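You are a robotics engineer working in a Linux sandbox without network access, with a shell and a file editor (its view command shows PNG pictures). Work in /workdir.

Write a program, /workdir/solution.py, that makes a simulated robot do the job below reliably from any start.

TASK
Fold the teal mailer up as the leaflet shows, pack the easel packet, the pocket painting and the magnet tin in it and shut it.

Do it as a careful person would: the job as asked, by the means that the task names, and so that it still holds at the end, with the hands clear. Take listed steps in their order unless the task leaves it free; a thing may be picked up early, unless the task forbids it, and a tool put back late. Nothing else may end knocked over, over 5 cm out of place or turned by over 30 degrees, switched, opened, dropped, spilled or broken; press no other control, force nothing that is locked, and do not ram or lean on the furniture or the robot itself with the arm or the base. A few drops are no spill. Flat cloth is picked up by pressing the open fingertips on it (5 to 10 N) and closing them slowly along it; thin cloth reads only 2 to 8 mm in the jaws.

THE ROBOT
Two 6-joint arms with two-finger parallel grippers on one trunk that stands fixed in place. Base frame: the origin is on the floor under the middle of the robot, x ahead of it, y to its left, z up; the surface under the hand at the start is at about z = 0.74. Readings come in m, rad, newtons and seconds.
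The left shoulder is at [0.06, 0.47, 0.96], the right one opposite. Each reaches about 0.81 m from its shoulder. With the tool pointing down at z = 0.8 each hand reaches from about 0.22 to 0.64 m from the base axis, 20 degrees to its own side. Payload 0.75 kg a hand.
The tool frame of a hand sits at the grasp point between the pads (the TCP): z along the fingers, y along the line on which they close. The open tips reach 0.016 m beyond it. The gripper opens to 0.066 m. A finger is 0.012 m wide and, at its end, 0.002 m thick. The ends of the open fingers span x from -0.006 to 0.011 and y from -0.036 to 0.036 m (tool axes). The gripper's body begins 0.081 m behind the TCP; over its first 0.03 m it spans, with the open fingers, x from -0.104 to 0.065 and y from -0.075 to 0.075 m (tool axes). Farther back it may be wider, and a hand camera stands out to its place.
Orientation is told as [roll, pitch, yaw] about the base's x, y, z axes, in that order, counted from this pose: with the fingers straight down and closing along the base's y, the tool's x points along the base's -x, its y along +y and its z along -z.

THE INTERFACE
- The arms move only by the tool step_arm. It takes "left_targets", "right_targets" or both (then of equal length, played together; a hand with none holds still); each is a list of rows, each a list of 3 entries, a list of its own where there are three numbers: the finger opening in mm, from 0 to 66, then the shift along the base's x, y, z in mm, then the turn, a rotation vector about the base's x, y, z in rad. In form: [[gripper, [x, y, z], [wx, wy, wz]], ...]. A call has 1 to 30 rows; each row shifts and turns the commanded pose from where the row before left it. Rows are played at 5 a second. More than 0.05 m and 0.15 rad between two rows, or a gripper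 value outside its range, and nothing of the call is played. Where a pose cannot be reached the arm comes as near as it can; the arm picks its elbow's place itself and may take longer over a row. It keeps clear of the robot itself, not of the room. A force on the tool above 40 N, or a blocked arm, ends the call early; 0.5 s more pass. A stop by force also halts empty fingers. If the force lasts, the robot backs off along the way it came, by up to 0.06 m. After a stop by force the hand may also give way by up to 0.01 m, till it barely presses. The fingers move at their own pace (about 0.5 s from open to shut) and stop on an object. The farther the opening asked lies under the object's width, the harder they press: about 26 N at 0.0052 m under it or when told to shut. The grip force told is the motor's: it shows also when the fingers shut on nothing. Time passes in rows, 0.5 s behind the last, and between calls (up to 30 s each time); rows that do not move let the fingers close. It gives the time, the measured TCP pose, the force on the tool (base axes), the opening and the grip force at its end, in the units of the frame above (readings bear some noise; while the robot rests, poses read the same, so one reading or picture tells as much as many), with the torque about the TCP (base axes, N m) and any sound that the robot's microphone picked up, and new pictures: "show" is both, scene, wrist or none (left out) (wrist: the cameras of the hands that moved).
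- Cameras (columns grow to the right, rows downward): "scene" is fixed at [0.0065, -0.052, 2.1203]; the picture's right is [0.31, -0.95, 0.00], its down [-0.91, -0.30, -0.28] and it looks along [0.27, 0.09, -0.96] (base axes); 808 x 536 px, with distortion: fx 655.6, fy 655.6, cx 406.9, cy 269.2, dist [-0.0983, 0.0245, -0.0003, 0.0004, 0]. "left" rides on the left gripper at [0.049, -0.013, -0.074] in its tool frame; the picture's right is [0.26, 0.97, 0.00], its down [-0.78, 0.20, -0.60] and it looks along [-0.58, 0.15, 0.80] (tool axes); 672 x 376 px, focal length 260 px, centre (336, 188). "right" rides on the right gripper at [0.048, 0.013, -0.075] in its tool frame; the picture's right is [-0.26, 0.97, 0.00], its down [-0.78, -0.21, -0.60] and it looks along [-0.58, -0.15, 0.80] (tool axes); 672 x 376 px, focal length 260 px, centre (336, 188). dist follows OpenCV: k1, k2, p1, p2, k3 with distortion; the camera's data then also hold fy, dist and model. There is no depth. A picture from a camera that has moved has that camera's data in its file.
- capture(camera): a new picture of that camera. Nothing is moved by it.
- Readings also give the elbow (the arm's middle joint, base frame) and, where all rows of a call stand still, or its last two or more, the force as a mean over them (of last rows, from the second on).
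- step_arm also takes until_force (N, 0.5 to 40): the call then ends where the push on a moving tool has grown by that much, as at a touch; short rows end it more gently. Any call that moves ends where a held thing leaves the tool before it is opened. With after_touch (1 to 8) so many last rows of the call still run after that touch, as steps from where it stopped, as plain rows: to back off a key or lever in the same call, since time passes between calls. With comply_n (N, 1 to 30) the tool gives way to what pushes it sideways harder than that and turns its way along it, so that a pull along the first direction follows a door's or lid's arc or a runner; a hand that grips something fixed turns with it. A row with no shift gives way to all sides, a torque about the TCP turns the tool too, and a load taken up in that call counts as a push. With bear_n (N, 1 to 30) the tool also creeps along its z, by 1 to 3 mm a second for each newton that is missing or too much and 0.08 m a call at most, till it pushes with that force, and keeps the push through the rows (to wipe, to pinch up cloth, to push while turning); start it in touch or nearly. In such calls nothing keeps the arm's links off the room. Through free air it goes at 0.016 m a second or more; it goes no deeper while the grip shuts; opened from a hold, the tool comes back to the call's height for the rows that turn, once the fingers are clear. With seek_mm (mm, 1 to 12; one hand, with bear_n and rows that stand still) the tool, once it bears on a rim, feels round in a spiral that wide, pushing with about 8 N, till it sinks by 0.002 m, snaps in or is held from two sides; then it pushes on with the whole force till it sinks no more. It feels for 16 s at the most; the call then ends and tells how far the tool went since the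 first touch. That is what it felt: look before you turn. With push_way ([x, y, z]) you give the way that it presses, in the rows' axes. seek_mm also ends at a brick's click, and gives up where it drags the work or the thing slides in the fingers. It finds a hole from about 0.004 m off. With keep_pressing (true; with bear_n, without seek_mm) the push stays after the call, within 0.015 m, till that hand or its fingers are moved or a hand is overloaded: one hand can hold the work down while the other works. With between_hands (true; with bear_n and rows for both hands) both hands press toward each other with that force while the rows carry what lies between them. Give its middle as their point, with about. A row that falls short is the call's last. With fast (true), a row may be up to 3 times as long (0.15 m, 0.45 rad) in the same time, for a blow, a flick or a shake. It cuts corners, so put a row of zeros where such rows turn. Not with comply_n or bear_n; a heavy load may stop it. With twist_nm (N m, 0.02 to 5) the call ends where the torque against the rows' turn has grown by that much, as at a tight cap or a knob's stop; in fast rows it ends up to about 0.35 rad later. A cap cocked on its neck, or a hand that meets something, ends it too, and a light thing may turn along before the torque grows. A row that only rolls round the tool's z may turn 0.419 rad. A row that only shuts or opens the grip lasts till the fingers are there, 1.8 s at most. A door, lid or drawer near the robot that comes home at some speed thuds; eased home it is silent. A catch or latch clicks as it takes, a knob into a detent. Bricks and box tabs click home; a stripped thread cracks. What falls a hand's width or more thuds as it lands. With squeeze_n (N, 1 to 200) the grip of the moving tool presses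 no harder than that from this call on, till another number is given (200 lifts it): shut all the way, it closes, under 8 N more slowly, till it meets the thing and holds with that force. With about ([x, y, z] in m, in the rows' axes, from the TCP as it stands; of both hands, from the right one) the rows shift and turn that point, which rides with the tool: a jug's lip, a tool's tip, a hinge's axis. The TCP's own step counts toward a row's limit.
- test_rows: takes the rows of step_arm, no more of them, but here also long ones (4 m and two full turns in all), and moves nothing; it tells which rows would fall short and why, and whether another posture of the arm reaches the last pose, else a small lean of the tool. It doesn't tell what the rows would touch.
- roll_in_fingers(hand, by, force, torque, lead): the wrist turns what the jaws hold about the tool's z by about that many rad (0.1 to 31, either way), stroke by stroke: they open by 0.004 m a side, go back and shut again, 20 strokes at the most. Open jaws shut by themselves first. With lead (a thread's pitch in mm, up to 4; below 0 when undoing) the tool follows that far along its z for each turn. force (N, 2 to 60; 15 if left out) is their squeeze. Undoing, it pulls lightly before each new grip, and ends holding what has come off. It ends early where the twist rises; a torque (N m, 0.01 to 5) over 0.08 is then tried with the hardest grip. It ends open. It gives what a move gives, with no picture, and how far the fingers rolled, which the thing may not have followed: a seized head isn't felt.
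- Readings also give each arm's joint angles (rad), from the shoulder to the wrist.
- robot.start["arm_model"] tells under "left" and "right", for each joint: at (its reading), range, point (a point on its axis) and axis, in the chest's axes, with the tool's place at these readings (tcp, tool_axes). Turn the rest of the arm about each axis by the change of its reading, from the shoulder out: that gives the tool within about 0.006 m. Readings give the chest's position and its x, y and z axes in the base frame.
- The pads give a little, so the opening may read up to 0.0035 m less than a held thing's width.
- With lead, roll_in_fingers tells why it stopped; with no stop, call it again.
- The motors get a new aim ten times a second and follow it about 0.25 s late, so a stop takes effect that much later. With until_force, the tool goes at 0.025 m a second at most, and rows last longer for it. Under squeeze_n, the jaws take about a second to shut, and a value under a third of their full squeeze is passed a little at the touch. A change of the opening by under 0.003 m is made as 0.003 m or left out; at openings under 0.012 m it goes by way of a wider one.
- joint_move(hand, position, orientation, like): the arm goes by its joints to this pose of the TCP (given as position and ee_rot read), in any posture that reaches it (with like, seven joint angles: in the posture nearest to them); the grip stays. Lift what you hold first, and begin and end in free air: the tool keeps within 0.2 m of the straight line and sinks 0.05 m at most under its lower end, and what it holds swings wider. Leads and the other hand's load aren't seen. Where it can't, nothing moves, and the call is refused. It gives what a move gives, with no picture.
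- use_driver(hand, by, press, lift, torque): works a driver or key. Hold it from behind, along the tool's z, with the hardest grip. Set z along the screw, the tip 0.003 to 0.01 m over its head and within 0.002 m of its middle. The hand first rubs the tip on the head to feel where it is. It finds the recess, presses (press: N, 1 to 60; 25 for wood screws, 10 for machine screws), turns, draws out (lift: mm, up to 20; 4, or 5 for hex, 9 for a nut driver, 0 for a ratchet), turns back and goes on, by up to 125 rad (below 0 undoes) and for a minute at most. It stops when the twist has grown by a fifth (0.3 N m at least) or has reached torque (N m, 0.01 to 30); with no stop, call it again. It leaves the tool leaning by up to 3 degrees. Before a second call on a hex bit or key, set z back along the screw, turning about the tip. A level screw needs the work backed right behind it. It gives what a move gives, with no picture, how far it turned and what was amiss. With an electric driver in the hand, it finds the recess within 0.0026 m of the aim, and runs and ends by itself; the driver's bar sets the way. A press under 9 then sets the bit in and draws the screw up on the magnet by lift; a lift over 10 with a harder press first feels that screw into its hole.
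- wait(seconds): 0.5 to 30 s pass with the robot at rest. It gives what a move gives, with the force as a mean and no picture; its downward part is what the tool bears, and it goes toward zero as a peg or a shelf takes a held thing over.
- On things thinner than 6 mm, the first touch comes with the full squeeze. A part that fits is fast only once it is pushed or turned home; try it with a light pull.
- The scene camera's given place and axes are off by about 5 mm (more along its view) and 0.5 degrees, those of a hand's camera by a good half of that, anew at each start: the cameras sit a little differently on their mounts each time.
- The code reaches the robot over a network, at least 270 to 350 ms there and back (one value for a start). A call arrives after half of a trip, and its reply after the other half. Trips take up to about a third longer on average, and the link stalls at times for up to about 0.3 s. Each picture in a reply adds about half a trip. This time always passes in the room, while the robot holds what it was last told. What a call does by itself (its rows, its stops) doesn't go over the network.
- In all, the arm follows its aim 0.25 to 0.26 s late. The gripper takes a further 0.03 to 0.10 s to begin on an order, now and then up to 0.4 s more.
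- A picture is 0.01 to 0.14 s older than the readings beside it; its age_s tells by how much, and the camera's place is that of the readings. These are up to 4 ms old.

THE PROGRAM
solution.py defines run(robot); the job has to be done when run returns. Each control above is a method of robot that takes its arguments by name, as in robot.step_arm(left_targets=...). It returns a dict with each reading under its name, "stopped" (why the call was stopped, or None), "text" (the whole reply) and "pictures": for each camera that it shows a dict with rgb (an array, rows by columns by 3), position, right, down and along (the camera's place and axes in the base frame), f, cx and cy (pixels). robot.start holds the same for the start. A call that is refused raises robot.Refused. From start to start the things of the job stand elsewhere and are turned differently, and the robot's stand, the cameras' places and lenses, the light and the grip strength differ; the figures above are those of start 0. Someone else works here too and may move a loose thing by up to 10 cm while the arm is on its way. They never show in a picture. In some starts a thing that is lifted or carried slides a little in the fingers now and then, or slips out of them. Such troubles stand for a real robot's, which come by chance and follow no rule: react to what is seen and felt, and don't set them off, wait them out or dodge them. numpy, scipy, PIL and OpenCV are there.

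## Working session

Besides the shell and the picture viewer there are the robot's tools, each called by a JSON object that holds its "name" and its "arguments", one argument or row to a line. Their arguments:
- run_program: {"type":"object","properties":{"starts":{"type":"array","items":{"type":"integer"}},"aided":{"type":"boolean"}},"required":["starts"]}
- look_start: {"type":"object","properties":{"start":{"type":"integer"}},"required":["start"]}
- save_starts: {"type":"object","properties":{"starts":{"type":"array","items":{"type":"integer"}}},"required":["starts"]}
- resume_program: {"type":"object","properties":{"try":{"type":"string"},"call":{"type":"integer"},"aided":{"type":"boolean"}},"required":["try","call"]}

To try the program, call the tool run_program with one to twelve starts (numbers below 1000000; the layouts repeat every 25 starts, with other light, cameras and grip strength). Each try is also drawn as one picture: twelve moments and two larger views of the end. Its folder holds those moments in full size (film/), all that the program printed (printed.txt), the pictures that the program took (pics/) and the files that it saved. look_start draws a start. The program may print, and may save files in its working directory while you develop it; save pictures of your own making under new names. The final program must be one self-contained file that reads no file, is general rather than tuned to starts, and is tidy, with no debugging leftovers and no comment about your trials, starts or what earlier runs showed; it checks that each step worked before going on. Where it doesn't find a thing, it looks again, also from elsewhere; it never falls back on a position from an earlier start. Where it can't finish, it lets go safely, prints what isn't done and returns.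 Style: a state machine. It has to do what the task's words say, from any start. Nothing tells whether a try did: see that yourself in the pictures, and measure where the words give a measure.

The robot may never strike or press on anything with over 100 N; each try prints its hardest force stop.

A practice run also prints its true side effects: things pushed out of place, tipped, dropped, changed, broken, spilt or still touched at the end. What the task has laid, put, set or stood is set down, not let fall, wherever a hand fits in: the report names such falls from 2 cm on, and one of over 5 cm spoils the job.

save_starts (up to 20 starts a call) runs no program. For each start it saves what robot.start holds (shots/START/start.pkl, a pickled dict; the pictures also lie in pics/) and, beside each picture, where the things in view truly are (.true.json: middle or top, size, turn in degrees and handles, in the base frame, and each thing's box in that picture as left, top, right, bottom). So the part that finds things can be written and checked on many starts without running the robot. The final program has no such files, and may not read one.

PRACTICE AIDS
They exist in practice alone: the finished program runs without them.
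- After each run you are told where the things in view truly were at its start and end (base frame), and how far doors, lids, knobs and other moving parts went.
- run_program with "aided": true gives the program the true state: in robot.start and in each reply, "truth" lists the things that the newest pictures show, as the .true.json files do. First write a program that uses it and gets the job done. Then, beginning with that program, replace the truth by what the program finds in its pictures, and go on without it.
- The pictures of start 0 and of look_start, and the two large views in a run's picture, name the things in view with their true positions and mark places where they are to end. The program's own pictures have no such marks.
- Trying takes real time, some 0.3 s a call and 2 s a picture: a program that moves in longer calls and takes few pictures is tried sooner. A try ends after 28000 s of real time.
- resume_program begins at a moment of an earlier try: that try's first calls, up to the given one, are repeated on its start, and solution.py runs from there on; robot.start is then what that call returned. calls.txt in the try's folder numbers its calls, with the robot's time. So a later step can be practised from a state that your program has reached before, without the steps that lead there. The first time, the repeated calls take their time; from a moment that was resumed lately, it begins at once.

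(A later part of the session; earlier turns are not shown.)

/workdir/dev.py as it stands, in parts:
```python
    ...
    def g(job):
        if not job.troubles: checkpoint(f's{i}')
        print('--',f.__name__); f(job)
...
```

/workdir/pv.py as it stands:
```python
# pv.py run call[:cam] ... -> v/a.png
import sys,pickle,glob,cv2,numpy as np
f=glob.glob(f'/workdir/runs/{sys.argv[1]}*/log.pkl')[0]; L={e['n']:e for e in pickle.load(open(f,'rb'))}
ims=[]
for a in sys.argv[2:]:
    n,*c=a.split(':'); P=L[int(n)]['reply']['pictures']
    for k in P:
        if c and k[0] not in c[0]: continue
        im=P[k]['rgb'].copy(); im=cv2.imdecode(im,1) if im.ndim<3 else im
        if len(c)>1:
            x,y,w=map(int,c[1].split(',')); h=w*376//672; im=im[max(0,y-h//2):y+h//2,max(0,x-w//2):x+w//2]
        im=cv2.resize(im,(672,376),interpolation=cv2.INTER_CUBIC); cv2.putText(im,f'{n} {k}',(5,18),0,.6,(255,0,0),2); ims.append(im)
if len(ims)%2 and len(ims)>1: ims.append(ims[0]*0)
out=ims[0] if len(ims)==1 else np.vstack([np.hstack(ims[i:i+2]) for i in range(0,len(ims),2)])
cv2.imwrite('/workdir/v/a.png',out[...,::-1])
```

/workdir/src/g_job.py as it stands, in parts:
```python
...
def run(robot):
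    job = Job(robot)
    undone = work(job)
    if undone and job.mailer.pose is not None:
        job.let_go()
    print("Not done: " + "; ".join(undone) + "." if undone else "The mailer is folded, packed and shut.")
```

{"name": "run_program", "arguments": {
  "starts": [1,8,12,5,20,22],
  "aided": true
}}

```text
start 1: the program ran to its end; ended at 695 s after 272 calls; force stops 0; side effects: order box left back ear is still touched; picture: runs/050_start1/film.png
truly, at the start (base frame, m): teal mailer middle [0.382, 0.135, 0.75], turned -91.0 degrees; easel packet middle [0.504, -0.222, 0.757], turned 175.0 degrees; teal mailer inside top [0.386, 0.135, 0.752], turned -91.0 degrees; pocket painting middle [0.497, 0.423, 0.757], turned -146.0 degrees; magnet tin middle [0.398, 0.412, 0.757], turned -54.0 degrees; teal mailer right front ear middle [0.293, 0.027, 0.75], turned to -0.0 degrees (shut 90.0, open 0.0); teal mailer right outer wall middle [0.38, 0.012, 0.75], turned to 0.0 degrees (shut 90.0, open 0.0); teal mailer right wall top middle [0.38, -0.026, 0.75], turned to -0.0 degrees (shut 90.0, open 0.0); teal mailer front wall middle [0.293, 0.136, 0.75], turned to 0.0 degrees (shut 90.0, open 0.0); teal mailer right inner wall middle [0.379, -0.063, 0.75], turned to -0.0 degrees (shut 90.0, open 0.0); teal mailer left inner wall middle [0.384, 0.333, 0.75], turned to -0.0 degrees (shut 90.0, open 0.0); teal mailer left wall top middle [0.384, 0.296, 0.75], turned to -0.0 degrees (shut 90.0, open 0.0); teal mailer right back ear middle [0.467, 0.025, 0.75], turned to 0.0 degrees (shut 90.0, open 0.0); teal mailer left outer wall middle [0.383, 0.258, 0.75], turned to 0.0 degrees (shut 90.0, open 0.0); packing board middle [0.462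, 0.134, 0.744], turned -91.0 degrees; teal mailer back wall middle [0.47, 0.134, 0.75], turned to -0.0 degrees (shut 90.0, open 0.0)
truly, at the end (base frame, m): teal mailer middle [0.375, -0.013, 0.75], turned -86.0 degrees; easel packet middle [0.533, -0.223, 0.757], turned 176.0 degrees; pocket painting middle [0.498, 0.424, 0.757], turned -146.0 degrees; magnet tin middle [0.398, 0.412, 0.757], turned -54.0 degrees; teal mailer left back ear middle [0.399, 0.079, 0.783], turned to 76.8 degrees (shut 90.0, open 0.0); teal mailer left lid wing middle [0.421, 0.093, 0.872], turned to 1.0 degrees (shut 90.0, open 0.0); teal mailer left front ear middle [0.337, 0.067, 0.785], turned to 95.3 degrees (shut 90.0, open 0.0); teal mailer left outer wall middle [0.367, 0.11, 0.751], turned to 0.1 degrees (shut 90.0, open 0.0); teal mailer right inner wall middle [0.386, -0.174, 0.831], turned to 18.6 degrees (shut 90.0, open 0.0); teal mailer left wall top middle [0.364, 0.147, 0.751], turned to 0.1 degrees (shut 90.0, open 0.0); teal mailer back wall middle [0.429, -0.009, 0.785], turned to 90.6 degrees (shut 90.0, open 0.0); teal mailer lid middle [0.428, -0.009, 0.872], turned to -0.4 degrees (shut 90.0, open 0.0); packing board middle [0.462, 0.134, 0.744], turned -91.0 degrees; teal mailer right wall top middle [0.385, -0.155, 0.799], turned to 0.4 degrees (shut 90.0, open 0.0); teal mailer front wall middle [0.319, -0.017, 0.785], turned to 85.4 degrees (shut 90.0, open 0.0); teal mailer left inner wall middle [0.362, 0.185, 0.751], turned to 0.0 degrees (shut 90.0, open 0.0)
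truly, parts that move: teal mailer right front ear turns from 90 (shut) to 0 (open) degrees: -0 at the start, -21 to 164.6 on the way, 94.8 at the end; teal mailer right outer wall turns from 90 (shut) to 0 (open) degrees: 0 at the start, 0 to 88.8 on the way, 42.1 at the end; teal mailer right wall top turns from 90 (shut) to 0 (open) degrees: -0 at the start, -0 to 9.7 on the way, 0.4 at the end; teal mailer front wall turns from 90 (shut) to 0 (open) degrees: 0 at the start, 0 to 144.2 on the way, 85.4 at the end; teal mailer right inner wall turns from 90 (shut) to 0 (open) degrees: -0 at the start, -0 to 42.4 on the way, 18.6 at the end; teal mailer left inner wall turns from 90 (shut) to 0 (open) degrees: -0 at the start, -0 to 0.1 on the way, 0 at the end; teal mailer left wall top turns from 90 (shut) to 0 (open) degrees: -0 at the start, -0 to 0.2 on the way, 0.1 at the end; teal mailer right back ear turns from 90 (shut) to 0 (open) degrees: 0 at the start, 0 to 154.6 on the way, 88.5 at the end
                                                                                                                                                                                                                                                                                                                                                                                                                                                                                                                                                                                                                                                                                                                                                                                                                                                                                                                                                                                                                                                                                                                                                                                                                                                                                                                                                                                                                                  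                                                                                                                                                                                                                                                                                                                                                                                                                                                                                                                                                                                                                                                                                                                                                                                                                                                                                                                                                                                                                                                                                                                                                                .

start 8: the program ran to its end; ended at 584 s after 218 calls; force stops 0; side effects: none; picture: runs/050_start8/film.png
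truly, at the start (base frame, m): teal mailer middle [0.273, 0.005, 0.75], turned -90.0 degrees; easel packet middle [0.348, -0.351, 0.757], turned -173.0 degrees; teal mailer inside top [0.277, 0.005, 0.752], turned -90.0 degrees; pocket painting middle [0.345, 0.352, 0.757], turned -26.0 degrees; magnet tin middle [0.501, 0.315, 0.757], turned 59.0 degrees; teal mailer right outer wall middle [0.273, -0.118, 0.75], turned to 0.0 degrees (shut 90.0, open 0.0); teal mailer right wall top middle [0.272, -0.155, 0.75], turned to -0.0 degrees (shut 90.0, open 0.0); teal mailer right back ear middle [0.36, -0.104, 0.75], turned to 0.0 degrees (shut 90.0, open 0.0); teal mailer right front ear middle [0.185, -0.103, 0.75], turned to -0.0 degrees (shut 90.0, open 0.0); teal mailer right inner wall middle [0.272, -0.193, 0.75], turned to -0.0 degrees (shut 90.0, open 0.0); teal mailer back wall middle [0.361, 0.005, 0.75], turned to -0.0 degrees (shut 90.0, open 0.0); teal mailer front wall middle [0.185, 0.006, 0.75], turned to 0.0 degrees (shut 90.0, open 0.0); packing board middle [0.353, 0.005, 0.744], turned -90.0 degrees; teal mailer left inner wall middle [0.273, 0.204, 0.75], turned to -0.0 degrees (shut 90.0, open 0.0); teal mailer right lid wing middle [0.448, -0.097, 0.75], turned to 0.0 degrees (shut 90.0, open 0.0); teal mailer left back ear middle [0.36, 0.114, 0.75], turned to 0.0 degrees (shut 90.0, open 0.0)
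truly, at the end (base frame, m): teal mailer middle [0.324, -0.007, 0.786], turned -63.0 degrees; easel packet middle [0.349, -0.351, 0.757], turned -173.0 degrees; teal mailer inside top [0.328, -0.006, 0.784], turned -63.0 degrees; pocket painting middle [0.345, 0.352, 0.757], turned -26.0 degrees; magnet tin middle [0.502, 0.315, 0.757], turned 59.0 degrees; teal mailer left front ear middle [0.282, 0.068, 0.839], turned to 86.8 degrees (shut 90.0, open 0.0); teal mailer right front ear middle [0.358, -0.082, 0.838], turned to 97.0 degrees (shut 90.0, open 0.0); teal mailer left wall top middle [0.252, 0.136, 0.787], turned to -0.0 degrees (shut 90.0, open 0.0); teal mailer left inner wall middle [0.235, 0.169, 0.787], turned to -0.0 degrees (shut 90.0, open 0.0); teal mailer right inner wall middle [0.444, -0.127, 0.847], turned to 19.3 degrees (shut 90.0, open 0.0); teal mailer left outer wall middle [0.269, 0.102, 0.786], turned to 0.3 degrees (shut 90.0, open 0.0); teal mailer right wall top middle [0.417, -0.12, 0.822], turned to 0.3 degrees (shut 90.0, open 0.0); teal mailer right outer wall middle [0.389, -0.102, 0.803], turned to 42.1 degrees (shut 90.0, open 0.0); teal mailer left back ear middle [0.349, 0.106, 0.775], turned to 77.6 degrees (shut 90.0, open 0.0); teal mailer front wall middle [0.303, -0.019, 0.851], turned to 78.4 degrees (shut 90.0, open 0.0); teal mailer left lid wing middle [0.422, 0.158, 0.751], turned to 0.0 degrees (shut 90.0, open 0.0)
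truly, parts that move: teal mailer right outer wall turns from 90 (shut) to 0 (open) degrees: 0 at the start, 0 to 89.6 on the way, 42.1 at the end; teal mailer right wall top turns from 90 (shut) to 0 (open) degrees: -0 at the start, -0.2 to 10 on the way, 0.3 at the end; teal mailer right back ear turns from 90 (shut) to 0 (open) degrees: 0 at the start, 0 to 157.6 on the way, 90.1 at the end; teal mailer right front ear turns from 90 (shut) to 0 (open) degrees: -0 at the start, -19 to 168 on the way, 97 at the end; teal mailer right inner wall turns from 90 (shut) to 0 (open) degrees: -0 at the start, -0 to 43.8 on the way, 19.3 at the end; teal mailer back wall turns from 90 (shut) to 0 (open) degrees: -0 at the start, -0 to 90.4 on the way, 40.8 at the end; teal mailer front wall turns from 90 (shut) to 0 (open) degrees: 0 at the start, 0 to 145.1 on the way, 78.4 at the end; teal mailer left inner wall turns from 90 (shut) to 0 (open) degrees: -0 at the start, -0 to -0 on the way, -0 at the end
                                                                                                                                                                                                                                                                                                                                                                                                                                                                                                                                                                                                                                                                                                                                                                                                                                                                                                                                                                                                                                                                                                                                                                                                                                                                                                                                                                                                                                       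                                                                                                                                                                                                                                                                                                                                                                                                                                                                                                                                                                                                                                                                                                                                                                                                                                                                                                                                                                                                                                                                                                                                                           .

start 12: the program ran to its end; ended at 973 s after 351 calls; force stops 1, the hardest at 40 N; side effects: none; picture: runs/050_start12/film.png
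truly, at the start (base frame, m): teal mailer middle [0.336, -0.09, 0.75], turned -89.0 degrees; easel packet middle [0.495, -0.293, 0.757], turned 173.0 degrees; teal mailer inside top [0.34, -0.089, 0.752], turned -89.0 degrees; pocket painting middle [0.376, 0.207, 0.757], turned 61.0 degrees; magnet tin middle [0.503, 0.089, 0.757], turned -89.0 degrees; teal mailer left inner wall middle [0.334, 0.109, 0.75], turned to -0.0 degrees (shut 90.0, open 0.0); teal mailer left wall top middle [0.334, 0.071, 0.75], turned to -0.0 degrees (shut 90.0, open 0.0); teal mailer left front ear middle [0.248, 0.018, 0.75], turned to -0.0 degrees (shut 90.0, open 0.0); teal mailer left outer wall middle [0.335, 0.033, 0.75], turned to 0.0 degrees (shut 90.0, open 0.0); teal mailer right wall top middle [0.338, -0.25, 0.75], turned to -0.0 degrees (shut 90.0, open 0.0); teal mailer right outer wall middle [0.338, -0.213, 0.75], turned to 0.0 degrees (shut 90.0, open 0.0); teal mailer right inner wall middle [0.339, -0.288, 0.75], turned to -0.0 degrees (shut 90.0, open 0.0); teal mailer right back ear middle [0.425, -0.197, 0.75], turned to 0.0 degrees (shut 90.0, open 0.0); teal mailer right front ear middle [0.251, -0.2, 0.75], turned to -0.0 degrees (shut 90.0, open 0.0); teal mailer left back ear middle [0.422, 0.02, 0.75], turned to 0.0 degrees (shut 90.0, open 0.0); teal mailer front wall middle [0.248, -0.091, 0.75], turned to 0.0 degrees (shut 90.0, open 0.0)
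truly, at the end (base frame, m): teal mailer middle [0.388, 0.001, 0.79], turned -86.0 degrees; easel packet middle [0.52, -0.324, 0.757], turned 179.0 degrees; pocket painting middle [0.543, 0.245, 0.757], turned 61.0 degrees; magnet tin middle [0.276, 0.286, 0.757], turned -89.0 degrees; teal mailer right front ear middle [0.397, -0.081, 0.838], turned to 96.6 degrees (shut 90.0, open 0.0); teal mailer left front ear middle [0.385, 0.085, 0.838], turned to 91.6 degrees (shut 90.0, open 0.0); teal mailer right wall top middle [0.44, -0.128, 0.829], turned to 39.6 degrees (shut 90.0, open 0.0); teal mailer right outer wall middle [0.416, -0.108, 0.808], turned to 51.1 degrees (shut 90.0, open 0.0); teal mailer right inner wall middle [0.449, -0.095, 0.84], turned to 67.5 degrees (shut 90.0, open 0.0); teal mailer left wall top middle [0.377, 0.161, 0.79], turned to 0.1 degrees (shut 90.0, open 0.0); teal mailer left inner wall middle [0.374, 0.198, 0.791], turned to 0.0 degrees (shut 90.0, open 0.0); teal mailer left outer wall middle [0.379, 0.123, 0.79], turned to 0.0 degrees (shut 90.0, open 0.0); teal mailer front wall middle [0.374, -0.001, 0.855], turned to 85.0 degrees (shut 90.0, open 0.0); packing board middle [0.417, -0.088, 0.744], turned -89.0 degrees; teal mailer right back ear middle [0.465, -0.082, 0.774], turned to 82.5 degrees (shut 90.0, open 0.0); teal mailer left back ear middle [0.452, 0.095, 0.775], turned to 78.0 degrees (shut 90.0, open 0.0)
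truly, parts that move: teal mailer left inner wall turns from 90 (shut) to 0 (open) degrees: -0 at the start, -0 to 0.1 on the way, 0 at the end; teal mailer left wall top turns from 90 (shut) to 0 (open) degrees: -0 at the start, -0 to 0.2 on the way, 0.1 at the end; teal mailer left front ear turns from 90 (shut) to 0 (open) degrees: -0 at the start, -19.1 to 161.6 on the way, 91.6 at the end; teal mailer left outer wall turns from 90 (shut) to 0 (open) degrees: 0 at the start, 0 to 0.6 on the way, 0 at the end; teal mailer right wall top turns from 90 (shut) to 0 (open) degrees: -0 at the start, -0.4 to 74.1 on the way, 39.6 at the end; teal mailer right outer wall turns from 90 (shut) to 0 (open) degrees: 0 at the start, 0 to 90.5 on the way, 51.1 at the end; teal mailer right inner wall turns from 90 (shut) to 0 (open) degrees: -0 at the start, -0 to 115.3 on the way, 67.5 at the end; teal mailer right back ear turns from 90 (shut) to 0 (open) degrees: 0 at the start, 0 to 154.7 on the way, 82.5 at the end
                                                                                                                                                                                                                                                                                                                                                                                                                                                                                                                                                                                                                                                                                                                                                                                                                                                                                                                                                                                                                                                                                                                                                                                                                                                                                                                                                                                                                            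                                                                                                                                                                                                                                                                                                                                                                                                                                                                                                                                                                                                                                                                                                                                                                                                                                                                                                                                                                                                                                                                                                                                                                      .

start 5: the program ran to its end; ended at 1130 s after 446 calls; force stops 0; side effects: none; picture: runs/050_start5/film.png
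truly, at the start (base frame, m): teal mailer middle [0.327, 0.072, 0.75], turned -90.0 degrees; easel packet middle [0.444, -0.104, 0.757], turned 6.0 degrees; teal mailer inside top [0.331, 0.073, 0.752], turned -90.0 degrees; pocket painting middle [0.562, 0.339, 0.757], turned 31.0 degrees; magnet tin middle [0.419, 0.419, 0.757], turned -1.0 degrees; teal mailer right outer wall middle [0.327, -0.051, 0.75], turned to 0.0 degrees (shut 90.0, open 0.0); teal mailer right wall top middle [0.327, -0.088, 0.75], turned to -0.0 degrees (shut 90.0, open 0.0); teal mailer right back ear middle [0.414, -0.036, 0.75], turned to 0.0 degrees (shut 90.0, open 0.0); teal mailer right inner wall middle [0.327, -0.126, 0.75], turned to -0.0 degrees (shut 90.0, open 0.0); teal mailer right front ear middle [0.24, -0.037, 0.75], turned to -0.0 degrees (shut 90.0, open 0.0); teal mailer back wall middle [0.416, 0.073, 0.75], turned to -0.0 degrees (shut 90.0, open 0.0); teal mailer left inner wall middle [0.327, 0.271, 0.75], turned to -0.0 degrees (shut 90.0, open 0.0); packing board middle [0.407, 0.073, 0.744], turned -90.0 degrees; teal mailer right lid wing middle [0.502, -0.03, 0.75], turned to 0.0 degrees (shut 90.0, open 0.0); teal mailer front wall middle [0.239, 0.072, 0.75], turned to 0.0 degrees (shut 90.0, open 0.0); teal mailer left wall top middle [0.327, 0.233, 0.75], turned to -0.0 degrees (shut 90.0, open 0.0)
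truly, at the end (base frame, m): teal mailer right wall top middle [0.382, -0.096, 0.82], turned to 84.8 degrees (shut 90.0, open 0.0); teal mailer left wall top middle [0.369, 0.074, 0.819], turned to 91.1 degrees (shut 90.0, open 0.0); teal mailer right outer wall middle [0.382, -0.099, 0.785], turned to 89.6 degrees (shut 90.0, open 0.0); teal mailer right lid wing middle [0.383, -0.088, 0.792], turned to 89.2 degrees (shut 90.0, open 0.0); teal mailer left outer wall middle [0.368, 0.077, 0.785], turned to 89.6 degrees (shut 90.0, open 0.0); teal mailer left lid wing middle [0.371, 0.066, 0.792], turned to 89.7 degrees (shut 90.0, open 0.0); teal mailer right inner wall middle [0.382, -0.092, 0.786], turned to 94.6 degrees (shut 90.0, open 0.0); teal mailer left inner wall middle [0.369, 0.07, 0.785], turned to 88.3 degrees (shut 90.0, open 0.0); teal mailer lid middle [0.376, -0.011, 0.817], turned to 91.5 degrees (shut 90.0, open 0.0); teal mailer front wall middle [0.321, -0.015, 0.785], turned to 89.3 degrees (shut 90.0, open 0.0); teal mailer tuck flap middle [0.324, -0.015, 0.784], turned to 88.1 degrees (shut 90.0, open 0.0); packing board middle [0.408, 0.073, 0.744], turned -90.0 degrees; teal mailer back wall middle [0.429, -0.007, 0.785], turned to 91.0 degrees (shut 90.0, open 0.0)
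truly, parts that move: teal mailer right outer wall turns from 90 (shut) to 0 (open) degrees: 0 at the start, 0 to 90.4 on the way, 89.6 at the end; teal mailer right wall top turns from 90 (shut) to 0 (open) degrees: -0 at the start, -0.3 to 97.8 on the way, 84.8 at the end; teal mailer right back ear turns from 90 (shut) to 0 (open) degrees: 0 at the start, 0 to 153.8 on the way, 89.5 at the end; teal mailer right inner wall turns from 90 (shut) to 0 (open) degrees: -0 at the start, -0 to 109 on the way, 94.6 at the end; teal mailer right front ear turns from 90 (shut) to 0 (open) degrees: -0 at the start, -24.8 to 160.3 on the way, 89.5 at the end; teal mailer back wall turns from 90 (shut) to 0 (open) degrees: -0 at the start, -0.2 to 91.1 on the way, 91 at the end; teal mailer left inner wall turns from 90 (shut) to 0 (open) degrees: -0 at the start, -0 to 107.4 on the way, 88.3 at the end; teal mailer right lid wing turns from 90 (shut) to 0 (open) degrees: 0 at the start, -0.2 to 149.6 on the way, 89.2 at the end
                                                                                                                                                                                                                                                                                                                                                                                                                                                                                                                                                                                                                                                                                                                                                                                                                                                                                                                                                                                                                                                                                                                                                                                                                                                                                                                                                                                                                   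                                                                                                                                                                                                                                                                                                                                                                                                                                                                                                                                                                                                                                                                                                                                                                                                                                                                                                                                                                                                                                                                                                                                                                               .

start 20: the program ran to its end; ended at 1057 s after 410 calls; force stops 0; side effects: none; picture: runs/050_start20/film.png
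truly, at the start (base frame, m): teal mailer middle [0.278, -0.093, 0.75], turned -91.0 degrees; easel packet middle [0.43, -0.305, 0.757], turned -86.0 degrees; teal mailer inside top [0.282, -0.093, 0.752], turned -91.0 degrees; pocket painting middle [0.436, 0.213, 0.757], turned -9.0 degrees; magnet tin middle [0.5, 0.12, 0.757], turned -119.0 degrees; teal mailer left inner wall middle [0.282, 0.105, 0.75], turned to -0.0 degrees (shut 90.0, open 0.0); teal mailer left wall top middle [0.282, 0.068, 0.75], turned to -0.0 degrees (shut 90.0, open 0.0); teal mailer left outer wall middle [0.281, 0.03, 0.75], turned to 0.0 degrees (shut 90.0, open 0.0); teal mailer left back ear middle [0.367, 0.014, 0.75], turned to 0.0 degrees (shut 90.0, open 0.0); teal mailer back wall middle [0.367, -0.095, 0.75], turned to -0.0 degrees (shut 90.0, open 0.0); teal mailer right back ear middle [0.363, -0.203, 0.75], turned to 0.0 degrees (shut 90.0, open 0.0); teal mailer right outer wall middle [0.275, -0.216, 0.75], turned to 0.0 degrees (shut 90.0, open 0.0); packing board middle [0.358, -0.094, 0.744], turned -91.0 degrees; teal mailer left lid wing middle [0.455, 0.006, 0.75], turned to 0.0 degrees (shut 90.0, open 0.0); teal mailer left front ear middle [0.193, 0.018, 0.75], turned to -0.0 degrees (shut 90.0, open 0.0); teal mailer right wall top middle [0.275, -0.253, 0.75], turned to -0.0 degrees (shut 90.0, open 0.0)
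truly, at the end (base frame, m): teal mailer middle [0.376, -0.007, 0.75], turned -85.0 degrees; easel packet middle [0.378, -0.006, 0.792], turned 94.0 degrees; pocket painting middle [0.377, -0.006, 0.776], turned -175.0 degrees; teal mailer left lid wing middle [0.421, 0.1, 0.872], turned to 0.9 degrees (shut 90.0, open 0.0); teal mailer right lid wing middle [0.439, -0.105, 0.872], turned to -1.3 degrees (shut 90.0, open 0.0); teal mailer right wall top middle [0.382, -0.092, 0.82], turned to 85.4 degrees (shut 90.0, open 0.0); teal mailer left wall top middle [0.369, 0.078, 0.82], turned to 89.9 degrees (shut 90.0, open 0.0); teal mailer right outer wall middle [0.383, -0.095, 0.785], turned to 89.6 degrees (shut 90.0, open 0.0); teal mailer right back ear middle [0.412, -0.089, 0.784], turned to 89.5 degrees (shut 90.0, open 0.0); teal mailer right inner wall middle [0.382, -0.088, 0.786], turned to 94.0 degrees (shut 90.0, open 0.0); teal mailer tuck flap middle [0.43, -0.002, 0.955], turned to 1.1 degrees (shut 90.0, open 0.0); teal mailer left outer wall middle [0.368, 0.081, 0.785], turned to 89.6 degrees (shut 90.0, open 0.0); teal mailer lid middle [0.43, -0.002, 0.872], turned to -0.6 degrees (shut 90.0, open 0.0); packing board middle [0.361, -0.094, 0.744], turned -91.0 degrees; teal mailer back wall middle [0.429, -0.002, 0.785], turned to 90.1 degrees (shut 90.0, open 0.0); teal mailer front wall middle [0.321, -0.011, 0.785], turned to 89.4 degrees (shut 90.0, open 0.0)
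truly, parts that move: teal mailer left inner wall turns from 90 (shut) to 0 (open) degrees: -0 at the start, -0 to 109.5 on the way, 89.5 at the end; teal mailer left wall top turns from 90 (shut) to 0 (open) degrees: -0 at the start, -0 to 98 on the way, 89.9 at the end; teal mailer left outer wall turns from 90 (shut) to 0 (open) degrees: 0 at the start, 0 to 90.5 on the way, 89.6 at the end; teal mailer left back ear turns from 90 (shut) to 0 (open) degrees: 0 at the start, 0 to 154.5 on the way, 89.5 at the end; teal mailer back wall turns from 90 (shut) to 0 (open) degrees: -0 at the start, -3.2 to 91.1 on the way, 90.1 at the end; teal mailer right back ear turns from 90 (shut) to 0 (open) degrees: 0 at the start, 0 to 158.4 on the way, 89.5 at the end; teal mailer right outer wall turns from 90 (shut) to 0 (open) degrees: 0 at the start, 0 to 90.6 on the way, 89.6 at the end; teal mailer left lid wing turns from 90 (shut) to 0 (open) degrees: 0 at the start, 0 to 1 on the way, 0.9 at the end
                                                                                                                                                                                                                                                                                                                                                                                                                                                                                                                                                                                                                                                                                                                                                                                                                                                                                                                                                                                                                                                                                                                                                                                                                                                                                                                                                                                                                                        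                                                                                                                                                                                                                                                                                                                                                                                                                                                                                                                                                                                                                                                                                                                                                                                                                                                                                                                                                                                                                                                                                                                                                          .

start 22: the program ran to its end; ended at 804 s after 323 calls; force stops 0; side effects: none; picture: runs/050_start22/film.png
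truly, at the start (base frame, m): teal mailer middle [0.333, -0.018, 0.75], turned -90.0 degrees; easel packet middle [0.39, -0.38, 0.757], turned 93.0 degrees; teal mailer inside top [0.337, -0.018, 0.752], turned -90.0 degrees; pocket painting middle [0.419, 0.272, 0.757], turned -141.0 degrees; magnet tin middle [0.556, 0.252, 0.757], turned -159.0 degrees; teal mailer right wall top middle [0.334, -0.179, 0.75], turned to -0.0 degrees (shut 90.0, open 0.0); teal mailer right outer wall middle [0.334, -0.141, 0.75], turned to 0.0 degrees (shut 90.0, open 0.0); teal mailer right inner wall middle [0.335, -0.216, 0.75], turned to -0.0 degrees (shut 90.0, open 0.0); teal mailer right back ear middle [0.421, -0.126, 0.75], turned to 0.0 degrees (shut 90.0, open 0.0); teal mailer right front ear middle [0.247, -0.128, 0.75], turned to -0.0 degrees (shut 90.0, open 0.0); teal mailer right lid wing middle [0.509, -0.119, 0.75], turned to 0.0 degrees (shut 90.0, open 0.0); teal mailer back wall middle [0.422, -0.017, 0.75], turned to -0.0 degrees (shut 90.0, open 0.0); packing board middle [0.413, -0.017, 0.744], turned -90.0 degrees; teal mailer left inner wall middle [0.331, 0.18, 0.75], turned to -0.0 degrees (shut 90.0, open 0.0); teal mailer left wall top middle [0.332, 0.143, 0.75], turned to -0.0 degrees (shut 90.0, open 0.0); teal mailer left outer wall middle [0.332, 0.105, 0.75], turned to 0.0 degrees (shut 90.0, open 0.0)
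truly, at the end (base frame, m): teal mailer middle [0.371, -0.001, 0.75], turned -88.0 degrees; easel packet middle [0.391, -0.38, 0.757], turned 93.0 degrees; teal mailer inside top [0.375, -0.001, 0.752], turned -88.0 degrees; pocket painting middle [0.365, -0.004, 0.776], turned 3.0 degrees; magnet tin middle [0.378, 0.0, 0.76], turned -16.0 degrees; teal mailer left wall top middle [0.367, 0.084, 0.82], turned to 90.1 degrees (shut 90.0, open 0.0); teal mailer left lid wing middle [0.42, 0.103, 0.872], turned to 0.1 degrees (shut 90.0, open 0.0); teal mailer left outer wall middle [0.367, 0.087, 0.785], turned to 89.6 degrees (shut 90.0, open 0.0); teal mailer front wall middle [0.317, -0.004, 0.785], turned to 89.4 degrees (shut 90.0, open 0.0); teal mailer lid middle [0.425, 0.001, 0.872], turned to 0.0 degrees (shut 90.0, open 0.0); teal mailer tuck flap middle [0.425, 0.001, 0.955], turned to -0.0 degrees (shut 90.0, open 0.0); teal mailer back wall middle [0.425, 0.001, 0.785], turned to 90.1 degrees (shut 90.0, open 0.0); packing board middle [0.416, -0.018, 0.744], turned -90.0 degrees; teal mailer right wall top middle [0.375, -0.086, 0.819], turned to 93.0 degrees (shut 90.0, open 0.0); teal mailer right inner wall middle [0.375, -0.083, 0.785], turned to 86.4 degrees (shut 90.0, open 0.0); teal mailer right front ear middle [0.344, -0.088, 0.784], turned to 89.5 degrees (shut 90.0, open 0.0)
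truly, parts that move: teal mailer right wall top turns from 90 (shut) to 0 (open) degrees: -0 at the start, -0.1 to 98.6 on the way, 93 at the end; teal mailer right outer wall turns from 90 (shut) to 0 (open) degrees: 0 at the start, 0 to 90.6 on the way, 89.6 at the end; teal mailer right inner wall turns from 90 (shut) to 0 (open) degrees: -0 at the start, -0 to 108.1 on the way, 86.4 at the end; teal mailer right back ear turns from 90 (shut) to 0 (open) degrees: 0 at the start, 0 to 156.3 on the way, 89.5 at the end; teal mailer right front ear turns from 90 (shut) to 0 (open) degrees: -0 at the start, -21.8 to 165 on the way, 89.5 at the end; teal mailer right lid wing turns from 90 (shut) to 0 (open) degrees: 0 at the start, 0 to 0 on the way, 0 at the end; teal mailer back wall turns from 90 (shut) to 0 (open) degrees: -0 at the start, -0 to 91.1 on the way, 90.1 at the end; teal mailer left inner wall turns from 90 (shut) to 0 (open) degrees: -0 at the start, -0 to 110 on the way, 89.3 at the end
                                                                                                                                                                                                                                                                                                                                                                                                                                                                                                                                                                                                                                                                                                                                                                                                                                                                                                                                                                                                                                                                                                                                                                                                                                                                                                                                                                                                                                 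                                                                                                                                                                                                                                                                                                                                                                                                                                                                                                                                                                                                                                                                                                                                                                                                                                                                                                                                                                                                                                                                                                                                                                 .
```

```bash
cd /workdir; cat > s.sh <<'E'
#!/bin/bash
# s.sh N : short summary of the last N runs
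for d in $(ls -d runs/* | tail -$1); do echo "== $d $(grep -h '^cal' $d/printed.txt | tr '\n' ' ')"; awk '/^[0-9]+ /{n=$1} /^Trouble|^UNDONE|^CRASH|Error|could not|^Not done|^The mailer/{print n, $0}' $d/printed.txt | sed 's/Trouble in the step//' | cut -c1-${2:-130}; done
E
chmod +x s.sh; ./s.sh 6
```

```text
== runs/050_start1 cal 12 miss 1.5 (374,137) 
103  'raise the back wall': the back wall does not stay up.
223  'roll the right side wall in': a pose is out of the right arm's reach.
243  'roll the right side wall in': a pose is out of the right arm's reach.
272  'roll the right side wall in': a pose is out of the right arm's reach.
272 UNDONE ['roll the right side wall in', 'raise the left side wall and roll it in', 'pack the magnet tin, the pocket painting an
== runs/050_start12 cal 12 miss 1.8 (337,-93) 
180  'fold the front ears': the mailer has moved.
311  'roll the right side wall in': the tabs of a side wall did not click.
342  'roll the right side wall in': a move ended early: stopped in row 7 (right hand): the force on the tool passed its limit at 4
351  'roll the right side wall in': the mailer does not look as expected.
351 UNDONE ['roll the right side wall in', 'raise the left side wall and roll it in', 'pack the magnet tin, the pocket painting an
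== runs/050_start20 cal 11 miss 2.1 (276,-90) 
126  'raise the back wall': the back wall does not stay up.
380  'pack the magnet tin, the pocket painting and the easel packet': the mailer does not look as expected.
395  'pack the magnet tin, the pocket painting and the easel packet': not all things are to be seen.
410  'pack the magnet tin, the pocket painting and the easel packet': not all things are to be seen.
410 UNDONE ['pack the magnet tin, the pocket painting and the easel packet', "fold the lid's wings and tuck flap", 'shut the lid']
== runs/050_start22 cal 12 miss 1.7 (335,-21) 
295  'pack the magnet tin, the pocket painting and the easel packet': the fingers did not get down beside the easel packet.
309  'pack the magnet tin, the pocket painting and the easel packet': the fingers did not get down beside the easel packet.
323  'pack the magnet tin, the pocket painting and the easel packet': the fingers did not get down beside the easel packet.
323 UNDONE ['pack the magnet tin, the pocket painting and the easel packet', "fold the lid's wings and tuck flap", 'shut the lid']
== runs/050_start5 cal 12 miss 1.7 (329,70) 
20  'make room for the folding': the easel packet has moved.
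355  'fold the lid's wings and tuck flap': a wing does not stay in.
408  'fold the lid's wings and tuck flap': a wing does not stay in.
446 UNDONE []
== runs/050_start8 cal 12 miss 1.6 (275,6) 
185  'roll the right side wall in': a pose is out of the right arm's reach.
210  'roll the right side wall in': a pose is out of the right arm's reach.
218  'roll the right side wall in': the mailer does not look as expected.
218 UNDONE ['roll the right side wall in', 'raise the left side wall and roll it in', 'pack the magnet tin, the pocket painting an
```

```bash
cd /workdir; cat > g.sh <<'E'
#!/bin/bash
# g.sh run from to [width]
awk -v a=$2 -v b=$3 '/^[0-9]+ /{n=$1} n>=a&&n<=b' runs/$1/printed.txt | grep -v '^ *\.\?$\|checkpoint' | sed 's/  */ /g; s/ | / /' | awk '{m=""; for(i=1;i<=NF;i++) if($i~/^M\(/){ if($i==last) $i=""; else last=$i}; print}' | cut -c1-${4:-150}
E
chmod +x g.sh; ./g.sh 050_start1 70 112; echo; ./g.sh 050_start1 205 223
```

```text
70 - r(54,-165,96) e(-1,0,1) F(4,4,-1) g65.7 M(353,-2)y0 
 see (347,-1)y1 
71 fold_back_ear r(87,-130,14) e(2,0,0) F(-3,-1,3) g39.8 
72 r(90,-35,30) e(4,-1,1) F(-3,-5,3) g39.8  RBe=154
73 
74 r(87,-113,90) e(1,2,-1) F(4,2,-2) g39.8  RBe=89
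75 r(57,-163,95) e(2,2,0) F(0,0,-3) g65.7 
 see (347,-2)y1 RBE=90 
76 withdraw l(-11,49,111) e(-1,1,1) F(0,0,-4) g49.9 M(352,-1)y0 
77 l(-71,149,136) e(-1,-1,1) F(4,-5,-1) g65.9 
 see (346,2)y1 
-- raise_back_wall
78 l(-70,145,137) e(0,0,1) F(4,-2,-1) g65.9 
79 l(-70,148,136) e(0,-2,1) F(3,-4,-2) g65.9 
 see (346,2)y1 
80 pinch_ear r(71,-84,89) e(-2,1,-1) F(-4,-5,0) g49.7 
 see (346,1)y0 B=-2 
81 r(78,-84,31) e(0,1,1) F(-4,-5,0) g49.7 
82 r(79,-84,31) e(0,1,1) F(-6,-5,0) g2.0 
83 raise_back r(50,-87,39) e(3,-2,1) F(1,2,4) g2.0 M(332,-2)y-1 TILT1 B=15 
84 M(331,-2)y-1 TILT1 
85 r(67,-80,39) e(0,5,2) F(-5,-4,4) g2.0 M(335,2)y1 TILT13 B=2 Lid=11 
86 r(68,-80,39) e(1,5,3) F(2,2,0) g49.9 M(331,3)y1 B=1 Lid=-1 
87 r(60,-131,108) e(0,-1,-2) F(3,4,-2) g49.9 
 see (323,5)y1 B=-0 Lid=0 
88 pinch_ear r(74,-84,90) e(1,1,0) F(-3,-4,0) g49.9 
 see (324,4)y1 B=-1 
89 r(78,-84,31) e(0,1,0) F(-5,-6,1) g49.9 
90 r(79,-83,30) e(1,2,0) F(-5,-5,2) g2.0 
91 raise_back r(51,-87,39) e(5,-2,1) F(1,2,5) g2.0 M(317,1)y-1 B=24 
92 
93 r(69,-82,37) e(2,3,1) F(-4,-4,2) g2.0 M(316,3)y1 TILT18 B=8 Lid=10 
94 r(69,-82,37) e(2,3,1) F(1,2,0) g49.9 M(313,3)y1 TILT7 Lid=-1 
95 r(61,-131,109) e(1,-1,-1) F(4,4,-1) g49.9  TILT7
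 see (306,5)y1 B=0[7] Lid=-0 
96 pinch_ear r(74,-85,90) e(1,0,0) F(-4,-5,1) g49.9  TILT7
 see (306,4)y2 B=-0[7] 
97 r(77,-84,30) e(-1,1,-1) F(-5,-6,1) g49.9  TILT7
98 r(77,-83,30) e(-1,2,-1) F(-4,-4,2) g2.0 M(313,4)y1 TILT7 
99 raise_back r(49,-87,38) e(3,-2,0) F(1,0,3) g2.0 M(314,2)y0 B=48 
100 
101 r(67,-84,36) e(1,1,-1) F(-3,-4,1) g2.0 M(310,2)y2 TILT6 B=21 
102 r(66,-84,36) e(0,1,-1) F(-1,-1,0) g49.9 M(309,2)y1 
103 r(61,-130,109) e(1,0,-1) F(4,4,-2) g49.9 
 see (302,4)y2 B=21 Lid=-0 
Trouble in the step 'raise the back wall': the back wall does not stay up.
104 back_off l(-24,150,138) e(0,1,3) F(0,-1,1) g65.9 
105 l(-24,150,138) e(0,1,3) F(0,-1,0) g65.9 
106 l(-25,151,138) e(-1,1,0) F(3,-4,-1) g65.9 
107 r(63,-130,110) e(1,1,0) F(2,3,-1) g49.9 
108 r(63,-130,110) e(1,0,0) F(2,3,-1) g49.9 
109 r(54,-148,165) e(1,2,-1) F(1,0,-2) g49.9 
110 r(55,-147,163) e(2,1,-2) F(-3,-3,0) g49.9 
111 look_over l(-69,177,202) e(1,2,2) F(3,-4,1) g65.9 r(-71,-175,199) e(-1,0,-1) F(3,3,0) g65.9 
 see (303,4)y2 B=19 LBE=88 RBE=90 
112 find_things l(137,293,228) e(1,1,1) F(-5,3,-2) g65.9 r(118,-307,225) e(-1,1,-1) F(-5,-2,-1) g65.9 
 find magnet 0.64 (393,420,8) y1 [(398,412,8) y-54 t0]
 find magnet 0.26 (392,-285,8) y0 [(398,412,8) y-54 t0]
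 find pocket 0.90 (488,430,8) y-146 [(497,423,8) y-146 t0]
 find pocket 0.59 (514,-111,8) y-163 [(497,423,8) y-146 t0]
 find easel 0.58 (383,384,8) y-144 [(533,-223,8) y176 t0]
 find easel 0.94 (528,-221,8) y176 [(533,-223,8) y176 t0]

205 r(0,-209,58) e(0,0,-1) F(3,3,-2) g30.1 M(371,-12)y1 RI=18 RT=-0 
206 r(-21,-222,90) e(-1,3,0) F(5,3,-2) g66.1 
 see (366,-8)y1 RI=15[18] 
207 raise_side r(1,-218,22) e(1,0,0) F(-3,-1,2) g50.0 
208 r(3,-52,123) e(3,0,0) F(-3,-5,1) g50.0  RI=29 RT=6 RO=88
209 
210 r(-11,-213,111) e(-1,2,1) F(3,1,-2) g50.0  RI=19 RT=0 RO=43
211 r(-48,-212,151) e(2,3,1) F(0,0,-3) g66.1 
 see (364,-11)y1 RO=43 RI=18 
212 withdraw l(-2,29,110) e(1,1,0) F(0,1,-3) g59.8 M(371,-10)y1 
213 l(-73,149,135) e(-3,-1,0) F(3,-4,0) g65.7 
 see (366,-9)y2 
-- lock_right_wall
214 pinch_ear l(82,98,107) e(-2,2,1) F(-6,6,0) g49.7 
 see (364,-6)y1 B=37 
215 l(82,88,47) e(-2,-1,0) F(-8,5,1) g49.7 
216 l(82,87,47) e(-1,-2,0) F(-7,6,0) g2.0 M(371,-13)y1 LBe=80 
217 hold_back l(36,90,52) e(1,2,-1) F(0,-2,12) g2.0 M(376,-9)y3 LBe=78 B=90 
218 - r(-70,-148,133) e(0,2,-2) F(-2,-4,0) g66.1 
 see (369,-8)y4 
219 right_front r(-82,-59,48) e(-1,3,-1) F(-2,-4,2) g0.0 
220 r(-58,-58,54) e(-2,4,-2) F(-3,-3,1) g0.0 M(376,-10)y4 F=92 
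221 
222 r(-92,-63,97) e(2,-1,0) F(2,4,-1) g0.0  F=85
223 r(-68,-148,134) e(2,2,-1) F(-3,-3,0) g65.7 
 see (370,-8)y4 F=86 
Trouble in the step 'roll the right side wall in': a pose is out of the right arm's reach.
```

```bash
cd /workdir && ./g.sh 050_start12 170 181; echo; ./g.sh 050_start12 268 313 | grep -v find
```

```text
170 - l(-71,151,134) e(-1,1,-1) F(5,-4,-1) g66.0 M(403,9)y2 
 see (405,6)y2 F=83 
171 fold_front_ear l(-82,114,7) e(0,0,-2) F(-1,3,2) g0.0 M(403,9)y3 
172 l(-37,50,13) e(5,3,-1) F(6,-4,-3) g0.0  LFe=161 F=79
173 
174 l(-17,140,102) e(3,0,2) F(-1,0,-3) g0.0  LFe=94
175 l(-66,151,134) e(4,1,-1) F(5,-3,-1) g65.7 
 see (406,7)y2 F=80 LFE=95 
176 withdraw r(-7,-26,108) e(0,0,-2) F(0,-1,-4) g59.5 M(405,7)y2 TILT21 
177 r(-69,-148,135) e(1,2,0) F(5,5,-2) g65.5 M(406,6)y2 TILT27 F=77 
 see (428,4)y2 F=73[77] misfit 0.28
178 hold l(-3,28,20) e(1,3,-3) F(1,0,1) g59.7 M(453,-47)y-2 F=85 B=38 
179 l(-3,28,4) e(1,3,1) F(-6,5,23) g58.9 
180 - r(-68,-149,135) e(2,1,0) F(-5,-4,-2) g65.5 
 see (455,-50)y-3 F=85 B=32[38] 
Trouble in the step 'fold the front ears': the mailer has moved.
181 back_off l(-35,79,5) e(1,2,2) F(-5,5,9) g59.2 

268 r(-49,-214,152) e(1,1,2) F(0,0,-2) g65.5 M(363,-7)y1 
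 see (364,-10)y0 RO=44 RI=18 
269 withdraw l(-5,30,105) e(-1,1,-5) F(0,0,-4) g60.0 M(361,-2)y1 
270 l(-70,150,135) e(0,0,0) F(3,-4,-2) g66.0  RO=43
 see (362,-4)y0 
-- lock_right_wall
271 pinch_ear l(83,97,104) e(0,0,-2) F(-5,4,0) g49.9 
 see (363,-5)y0 B=38 
272 l(84,88,46) e(2,-1,-2) F(-7,6,1) g49.9 
273 l(85,87,46) e(2,-1,-2) F(-2,1,1) g1.9 M(362,-3)y1 LBe=80 
274 hold_back l(40,89,55) e(5,1,2) F(2,-2,16) g1.9 M(365,-2)y2 B=90 
275 - r(-67,-151,133) e(3,-1,-2) F(-3,-4,0) g65.5 
 see (368,-6)y1 
276 right_front r(-81,-60,47) e(-1,2,-2) F(-2,-4,1) g0.0 
277 r(-59,-60,54) e(-2,2,-2) F(-3,-4,2) g0.0 M(366,-3)y3 F=92 
278 M(367,-3)y3 LBe=78 
279 r(-92,-61,96) e(1,1,-1) F(1,2,-1) g0.0  F=85
280 r(-68,-150,133) e(2,0,-2) F(-4,-3,0) g65.5 
 see (367,-7)y3 F=86 
281 roll_side r(-1,-209,122) e(0,2,-2) F(-5,-2,1) g20.1  B=91
282 r(-1,-210,55) e(0,1,0) F(1,1,2) g20.1 
283 r(-8,-99,81) e(1,-4,-2) F(-3,-7,1) g19.6 M(366,-3)y3 RT=2 RI=20 RO=90 RW=-3 
284 r(-4,-82,72) e(5,1,7) F(-4,-7,10) g19.9 M(367,-3)y3 RT=64 RI=40 RBe=98 
285 r(-7,-71,20) e(4,-1,1) F(-4,-6,5) g38.2  RI=78 RFe=90 RT=74 RBe=89
286 set_tabs r(-9,-83,17) e(1,2,0) F(-3,-4,1) g8.3 M(366,-1)y3 RI=110 RT=70 
287 r(-9,-83,17) e(1,2,0) F(-2,-4,3) g8.7 
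288 r(-9,-83,7) e(1,2,-1) F(3,3,13) g9.2 
289 r(-10,-83,6) e(0,2,-2) F(0,0,0) g8.9 
290 r(-11,-83,6) e(-1,2,-2) F(1,1,2) g37.9 M(366,-1)y2 RI=103 RT=64 
291 r(-12,-69,18) e(-2,1,-1) F(3,6,-3) g37.9  RI=95 RO=88 RT=59
292 r(-10,-83,17) e(0,2,0) F(-1,-2,-1) g8.5 M(366,-1)y3 RO=90 RI=115 RT=65 
293 r(-10,-83,17) e(0,2,0) F(-1,-4,1) g8.4 
294 r(-10,-83,9) e(0,2,1) F(3,3,16) g8.9  RI=113 RT=67
295 r(-10,-83,9) e(0,2,1) F(-2,-2,2) g8.5 
296 r(-10,-83,8) e(0,1,0) F(1,2,3) g37.6  RI=105 RT=63
297 r(-12,-69,19) e(-2,1,0) F(3,5,-3) g37.9  RI=96 RO=88 RT=57
298 r(-9,-83,17) e(1,2,0) F(-2,-4,1) g8.5  RO=90 RI=115 RT=64
299 r(-9,-83,17) e(1,2,0) F(-2,-3,2) g8.4 
300 r(-9,-83,9) e(1,1,1) F(1,1,19) g8.7  RI=113 RT=67
301 r(-9,-83,9) e(1,2,1) F(2,2,10) g8.5 
302 r(-10,-84,7) e(0,0,-1) F(1,0,2) g37.6  RI=106 RT=62
303 r(-12,-70,18) e(-1,0,-1) F(3,6,-2) g37.6  RI=97 RO=88 RT=57
304 r(-14,-70,95) e(-2,-1,0) F(-1,-1,-4) g37.6 M(365,-1)y2 RT=40 RI=70 RO=86 
305 press_ridge r(-24,-100,101) e(1,0,1) F(4,3,-2) g65.5 
 see (366,-5)y2 RFE=90 RBE=90 RO=87 RT=90[40] RI=90[70] 
306 r(-8,-84,86) e(2,-1,-1) F(-2,-6,0) g0.0 
307 r(-5,-81,78) e(0,2,6) F(-6,-7,9) g0.0  RT=48 RI=68
308 r(-4,-80,77) e(1,3,5) F(-5,-3,13) g0.0  RT=57 RI=62 RW=-1
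309 r(-4,-79,75) e(1,4,3) F(-2,-2,18) g0.0  RT=69
310 r(-4,-79,75) e(1,4,3) F(0,2,23) g0.0  RT=71 RI=57
311 r(-13,-81,101) e(0,2,4) F(3,4,-3) g0.0  RI=61 RT=40 RO=51
Trouble in the step 'roll the right side wall in': the tabs of a side wall did not click.
312 back_off l(37,90,54) e(3,2,1) F(1,2,6) g1.9 
313 l(38,90,55) e(3,2,2) F(0,0,0) g27.0 M(365,-1)y3 TILT1 RI=62 B=43 
```

```bash
cd /workdir && python pv.py 050_start12 175 177 && cp v/a.png v/b.png && python pv.py 050_start1 112:l && python - <<'E'
import cv2,numpy as np,subprocess
a=cv2.imread('v/a.png'); b=cv2.imread('v/b.png')
subprocess.run('python pv.py 050_start20 380',shell=True); c=cv2.imread('v/a.png')
cv2.imwrite('v/a.png',np.vstack([b,np.hstack([a,c])]))
E
for s in 1 5 8 12 20 22; do echo $s $(grep -o '^[0-9]* [a-z_]* \|^[0-9]* \|TILT[0-9]*' runs/050_start$s/printed.txt | awk '/^[0-9]/{n=$1; if($2)w=$2} /TILT/{t=substr($1,5); if(t+0>2) printf "%s:%s:%s ",n,w,t}' | cut -c1-330); done;  ./g.sh 050_start22 290 296; ./g.sh 050_start20 372 380
```

```text
1 85:raise_back:13 93:raise_back:18 94:raise_back:7 95:raise_back:7 96:pinch_ear:7 97:pinch_ear:7 98:pinch_ear:7 101:raise_back:6 225:back_off:7 245:back_off:7
5 100:raise_back:9 101:raise_back:16 102:raise_back:16 103:pinch_ear:16 104:pinch_ear:16 105:pinch_ear:16 108:raise_back:4
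8 75:raise_back:4 138:withdraw:7 139:withdraw:7 140:hold:5 174:withdraw:20 175:withdraw:20 176:pinch_ear:20 177:pinch_ear:20 178:pinch_ear:20 212:back_off:15 213:back_off:39 214:back_off:41 215:back_off:41 216:back_off:41 217:back_off:41 218:look_over:41
12 114:raise_back:16 115:raise_back:9 116:raise_back:9 117:pinch_ear:9 118:pinch_ear:9 119:pinch_ear:9 122:raise_back:5 176:withdraw:21 177:withdraw:27 349:back_off:47 350:back_off:47 351:look_over:47
20 108:raise_back:4 116:raise_back:6 117:raise_back:7 118:raise_back:7 119:pinch_ear:7 120:pinch_ear:7 121:pinch_ear:7 124:raise_back:3
22 85:raise_back:4
290 l(-50,188,118) e(0,-2,-2) F(2,-5,-2) g64.2 M(371,-1)y2 
291 l(-50,190,119) e(0,0,-1) F(2,-4,-1) g64.2 
 see (374,-4)y2 RT=90[93] RI=90[86] 
292 - l(-51,189,119) e(-1,-1,-1) F(2,-4,-1) g64.2 
293 pick r(11,-377,84) e(7,5,11) F(-4,-1,1) g65.5 
 find easel 0.97 (391,-384,8) y93 [(391,-380,8) y93 t0]
294 r(8,-378,39) e(4,2,11) F(0,0,1) g65.5 
 find easel 0.97 (391,-384,8) y92 [(391,-380,8) y93 t0]
295 r(8,-377,13) e(4,3,10) F(0,1,2) g65.5 
Trouble in the step 'pack the magnet tin, the pocket painting and the easel packet': the fingers did not get down beside the easel packet.
296 back_off l(-52,190,119) e(-2,0,-1) F(2,-3,-2) g64.2 
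372 r(-27,-256,25) e(-2,-1,-3) F(1,-1,2) g38.9 M(376,-7)y5 
373 l(-52,191,121) e(-2,1,1) F(1,-1,-1) g64.4 
 see (373,-3)y4 RT=90[85] RI=90[94] 
374 r(-4,-1,90) e(-4,-1,-2) F(-3,-5,0) g38.9 
 find easel 0.96 (364,-5,97) y95 [(370,-8,97) y95 t17]
375 set_down r(5,0,41) e(-1,0,1) F(0,0,4) g38.9 
376 r(9,0,43) e(3,0,3) F(1,2,6) g52.2 
377 r(7,0,91) e(-2,0,-1) F(-2,0,-3) g52.5 
378 pack r(-16,-1,101) e(-1,-1,-4) F(4,7,-1) g65.9 
 find easel 0.96 (374,-3,43) y94 [(378,-6,43) y94 t0]
379 r(-53,-189,118) e(-3,1,-2) F(2,4,-1) g65.9 
380 r(-53,-189,118) e(-3,1,-2) F(-3,-3,0) g65.9 
 see (373,-3)y4 RT=90[85] RI=90[94] misfit 0.29
Trouble in the step 'pack the magnet tin, the pocket painting and the easel packet': the mailer does not look as expected.
```

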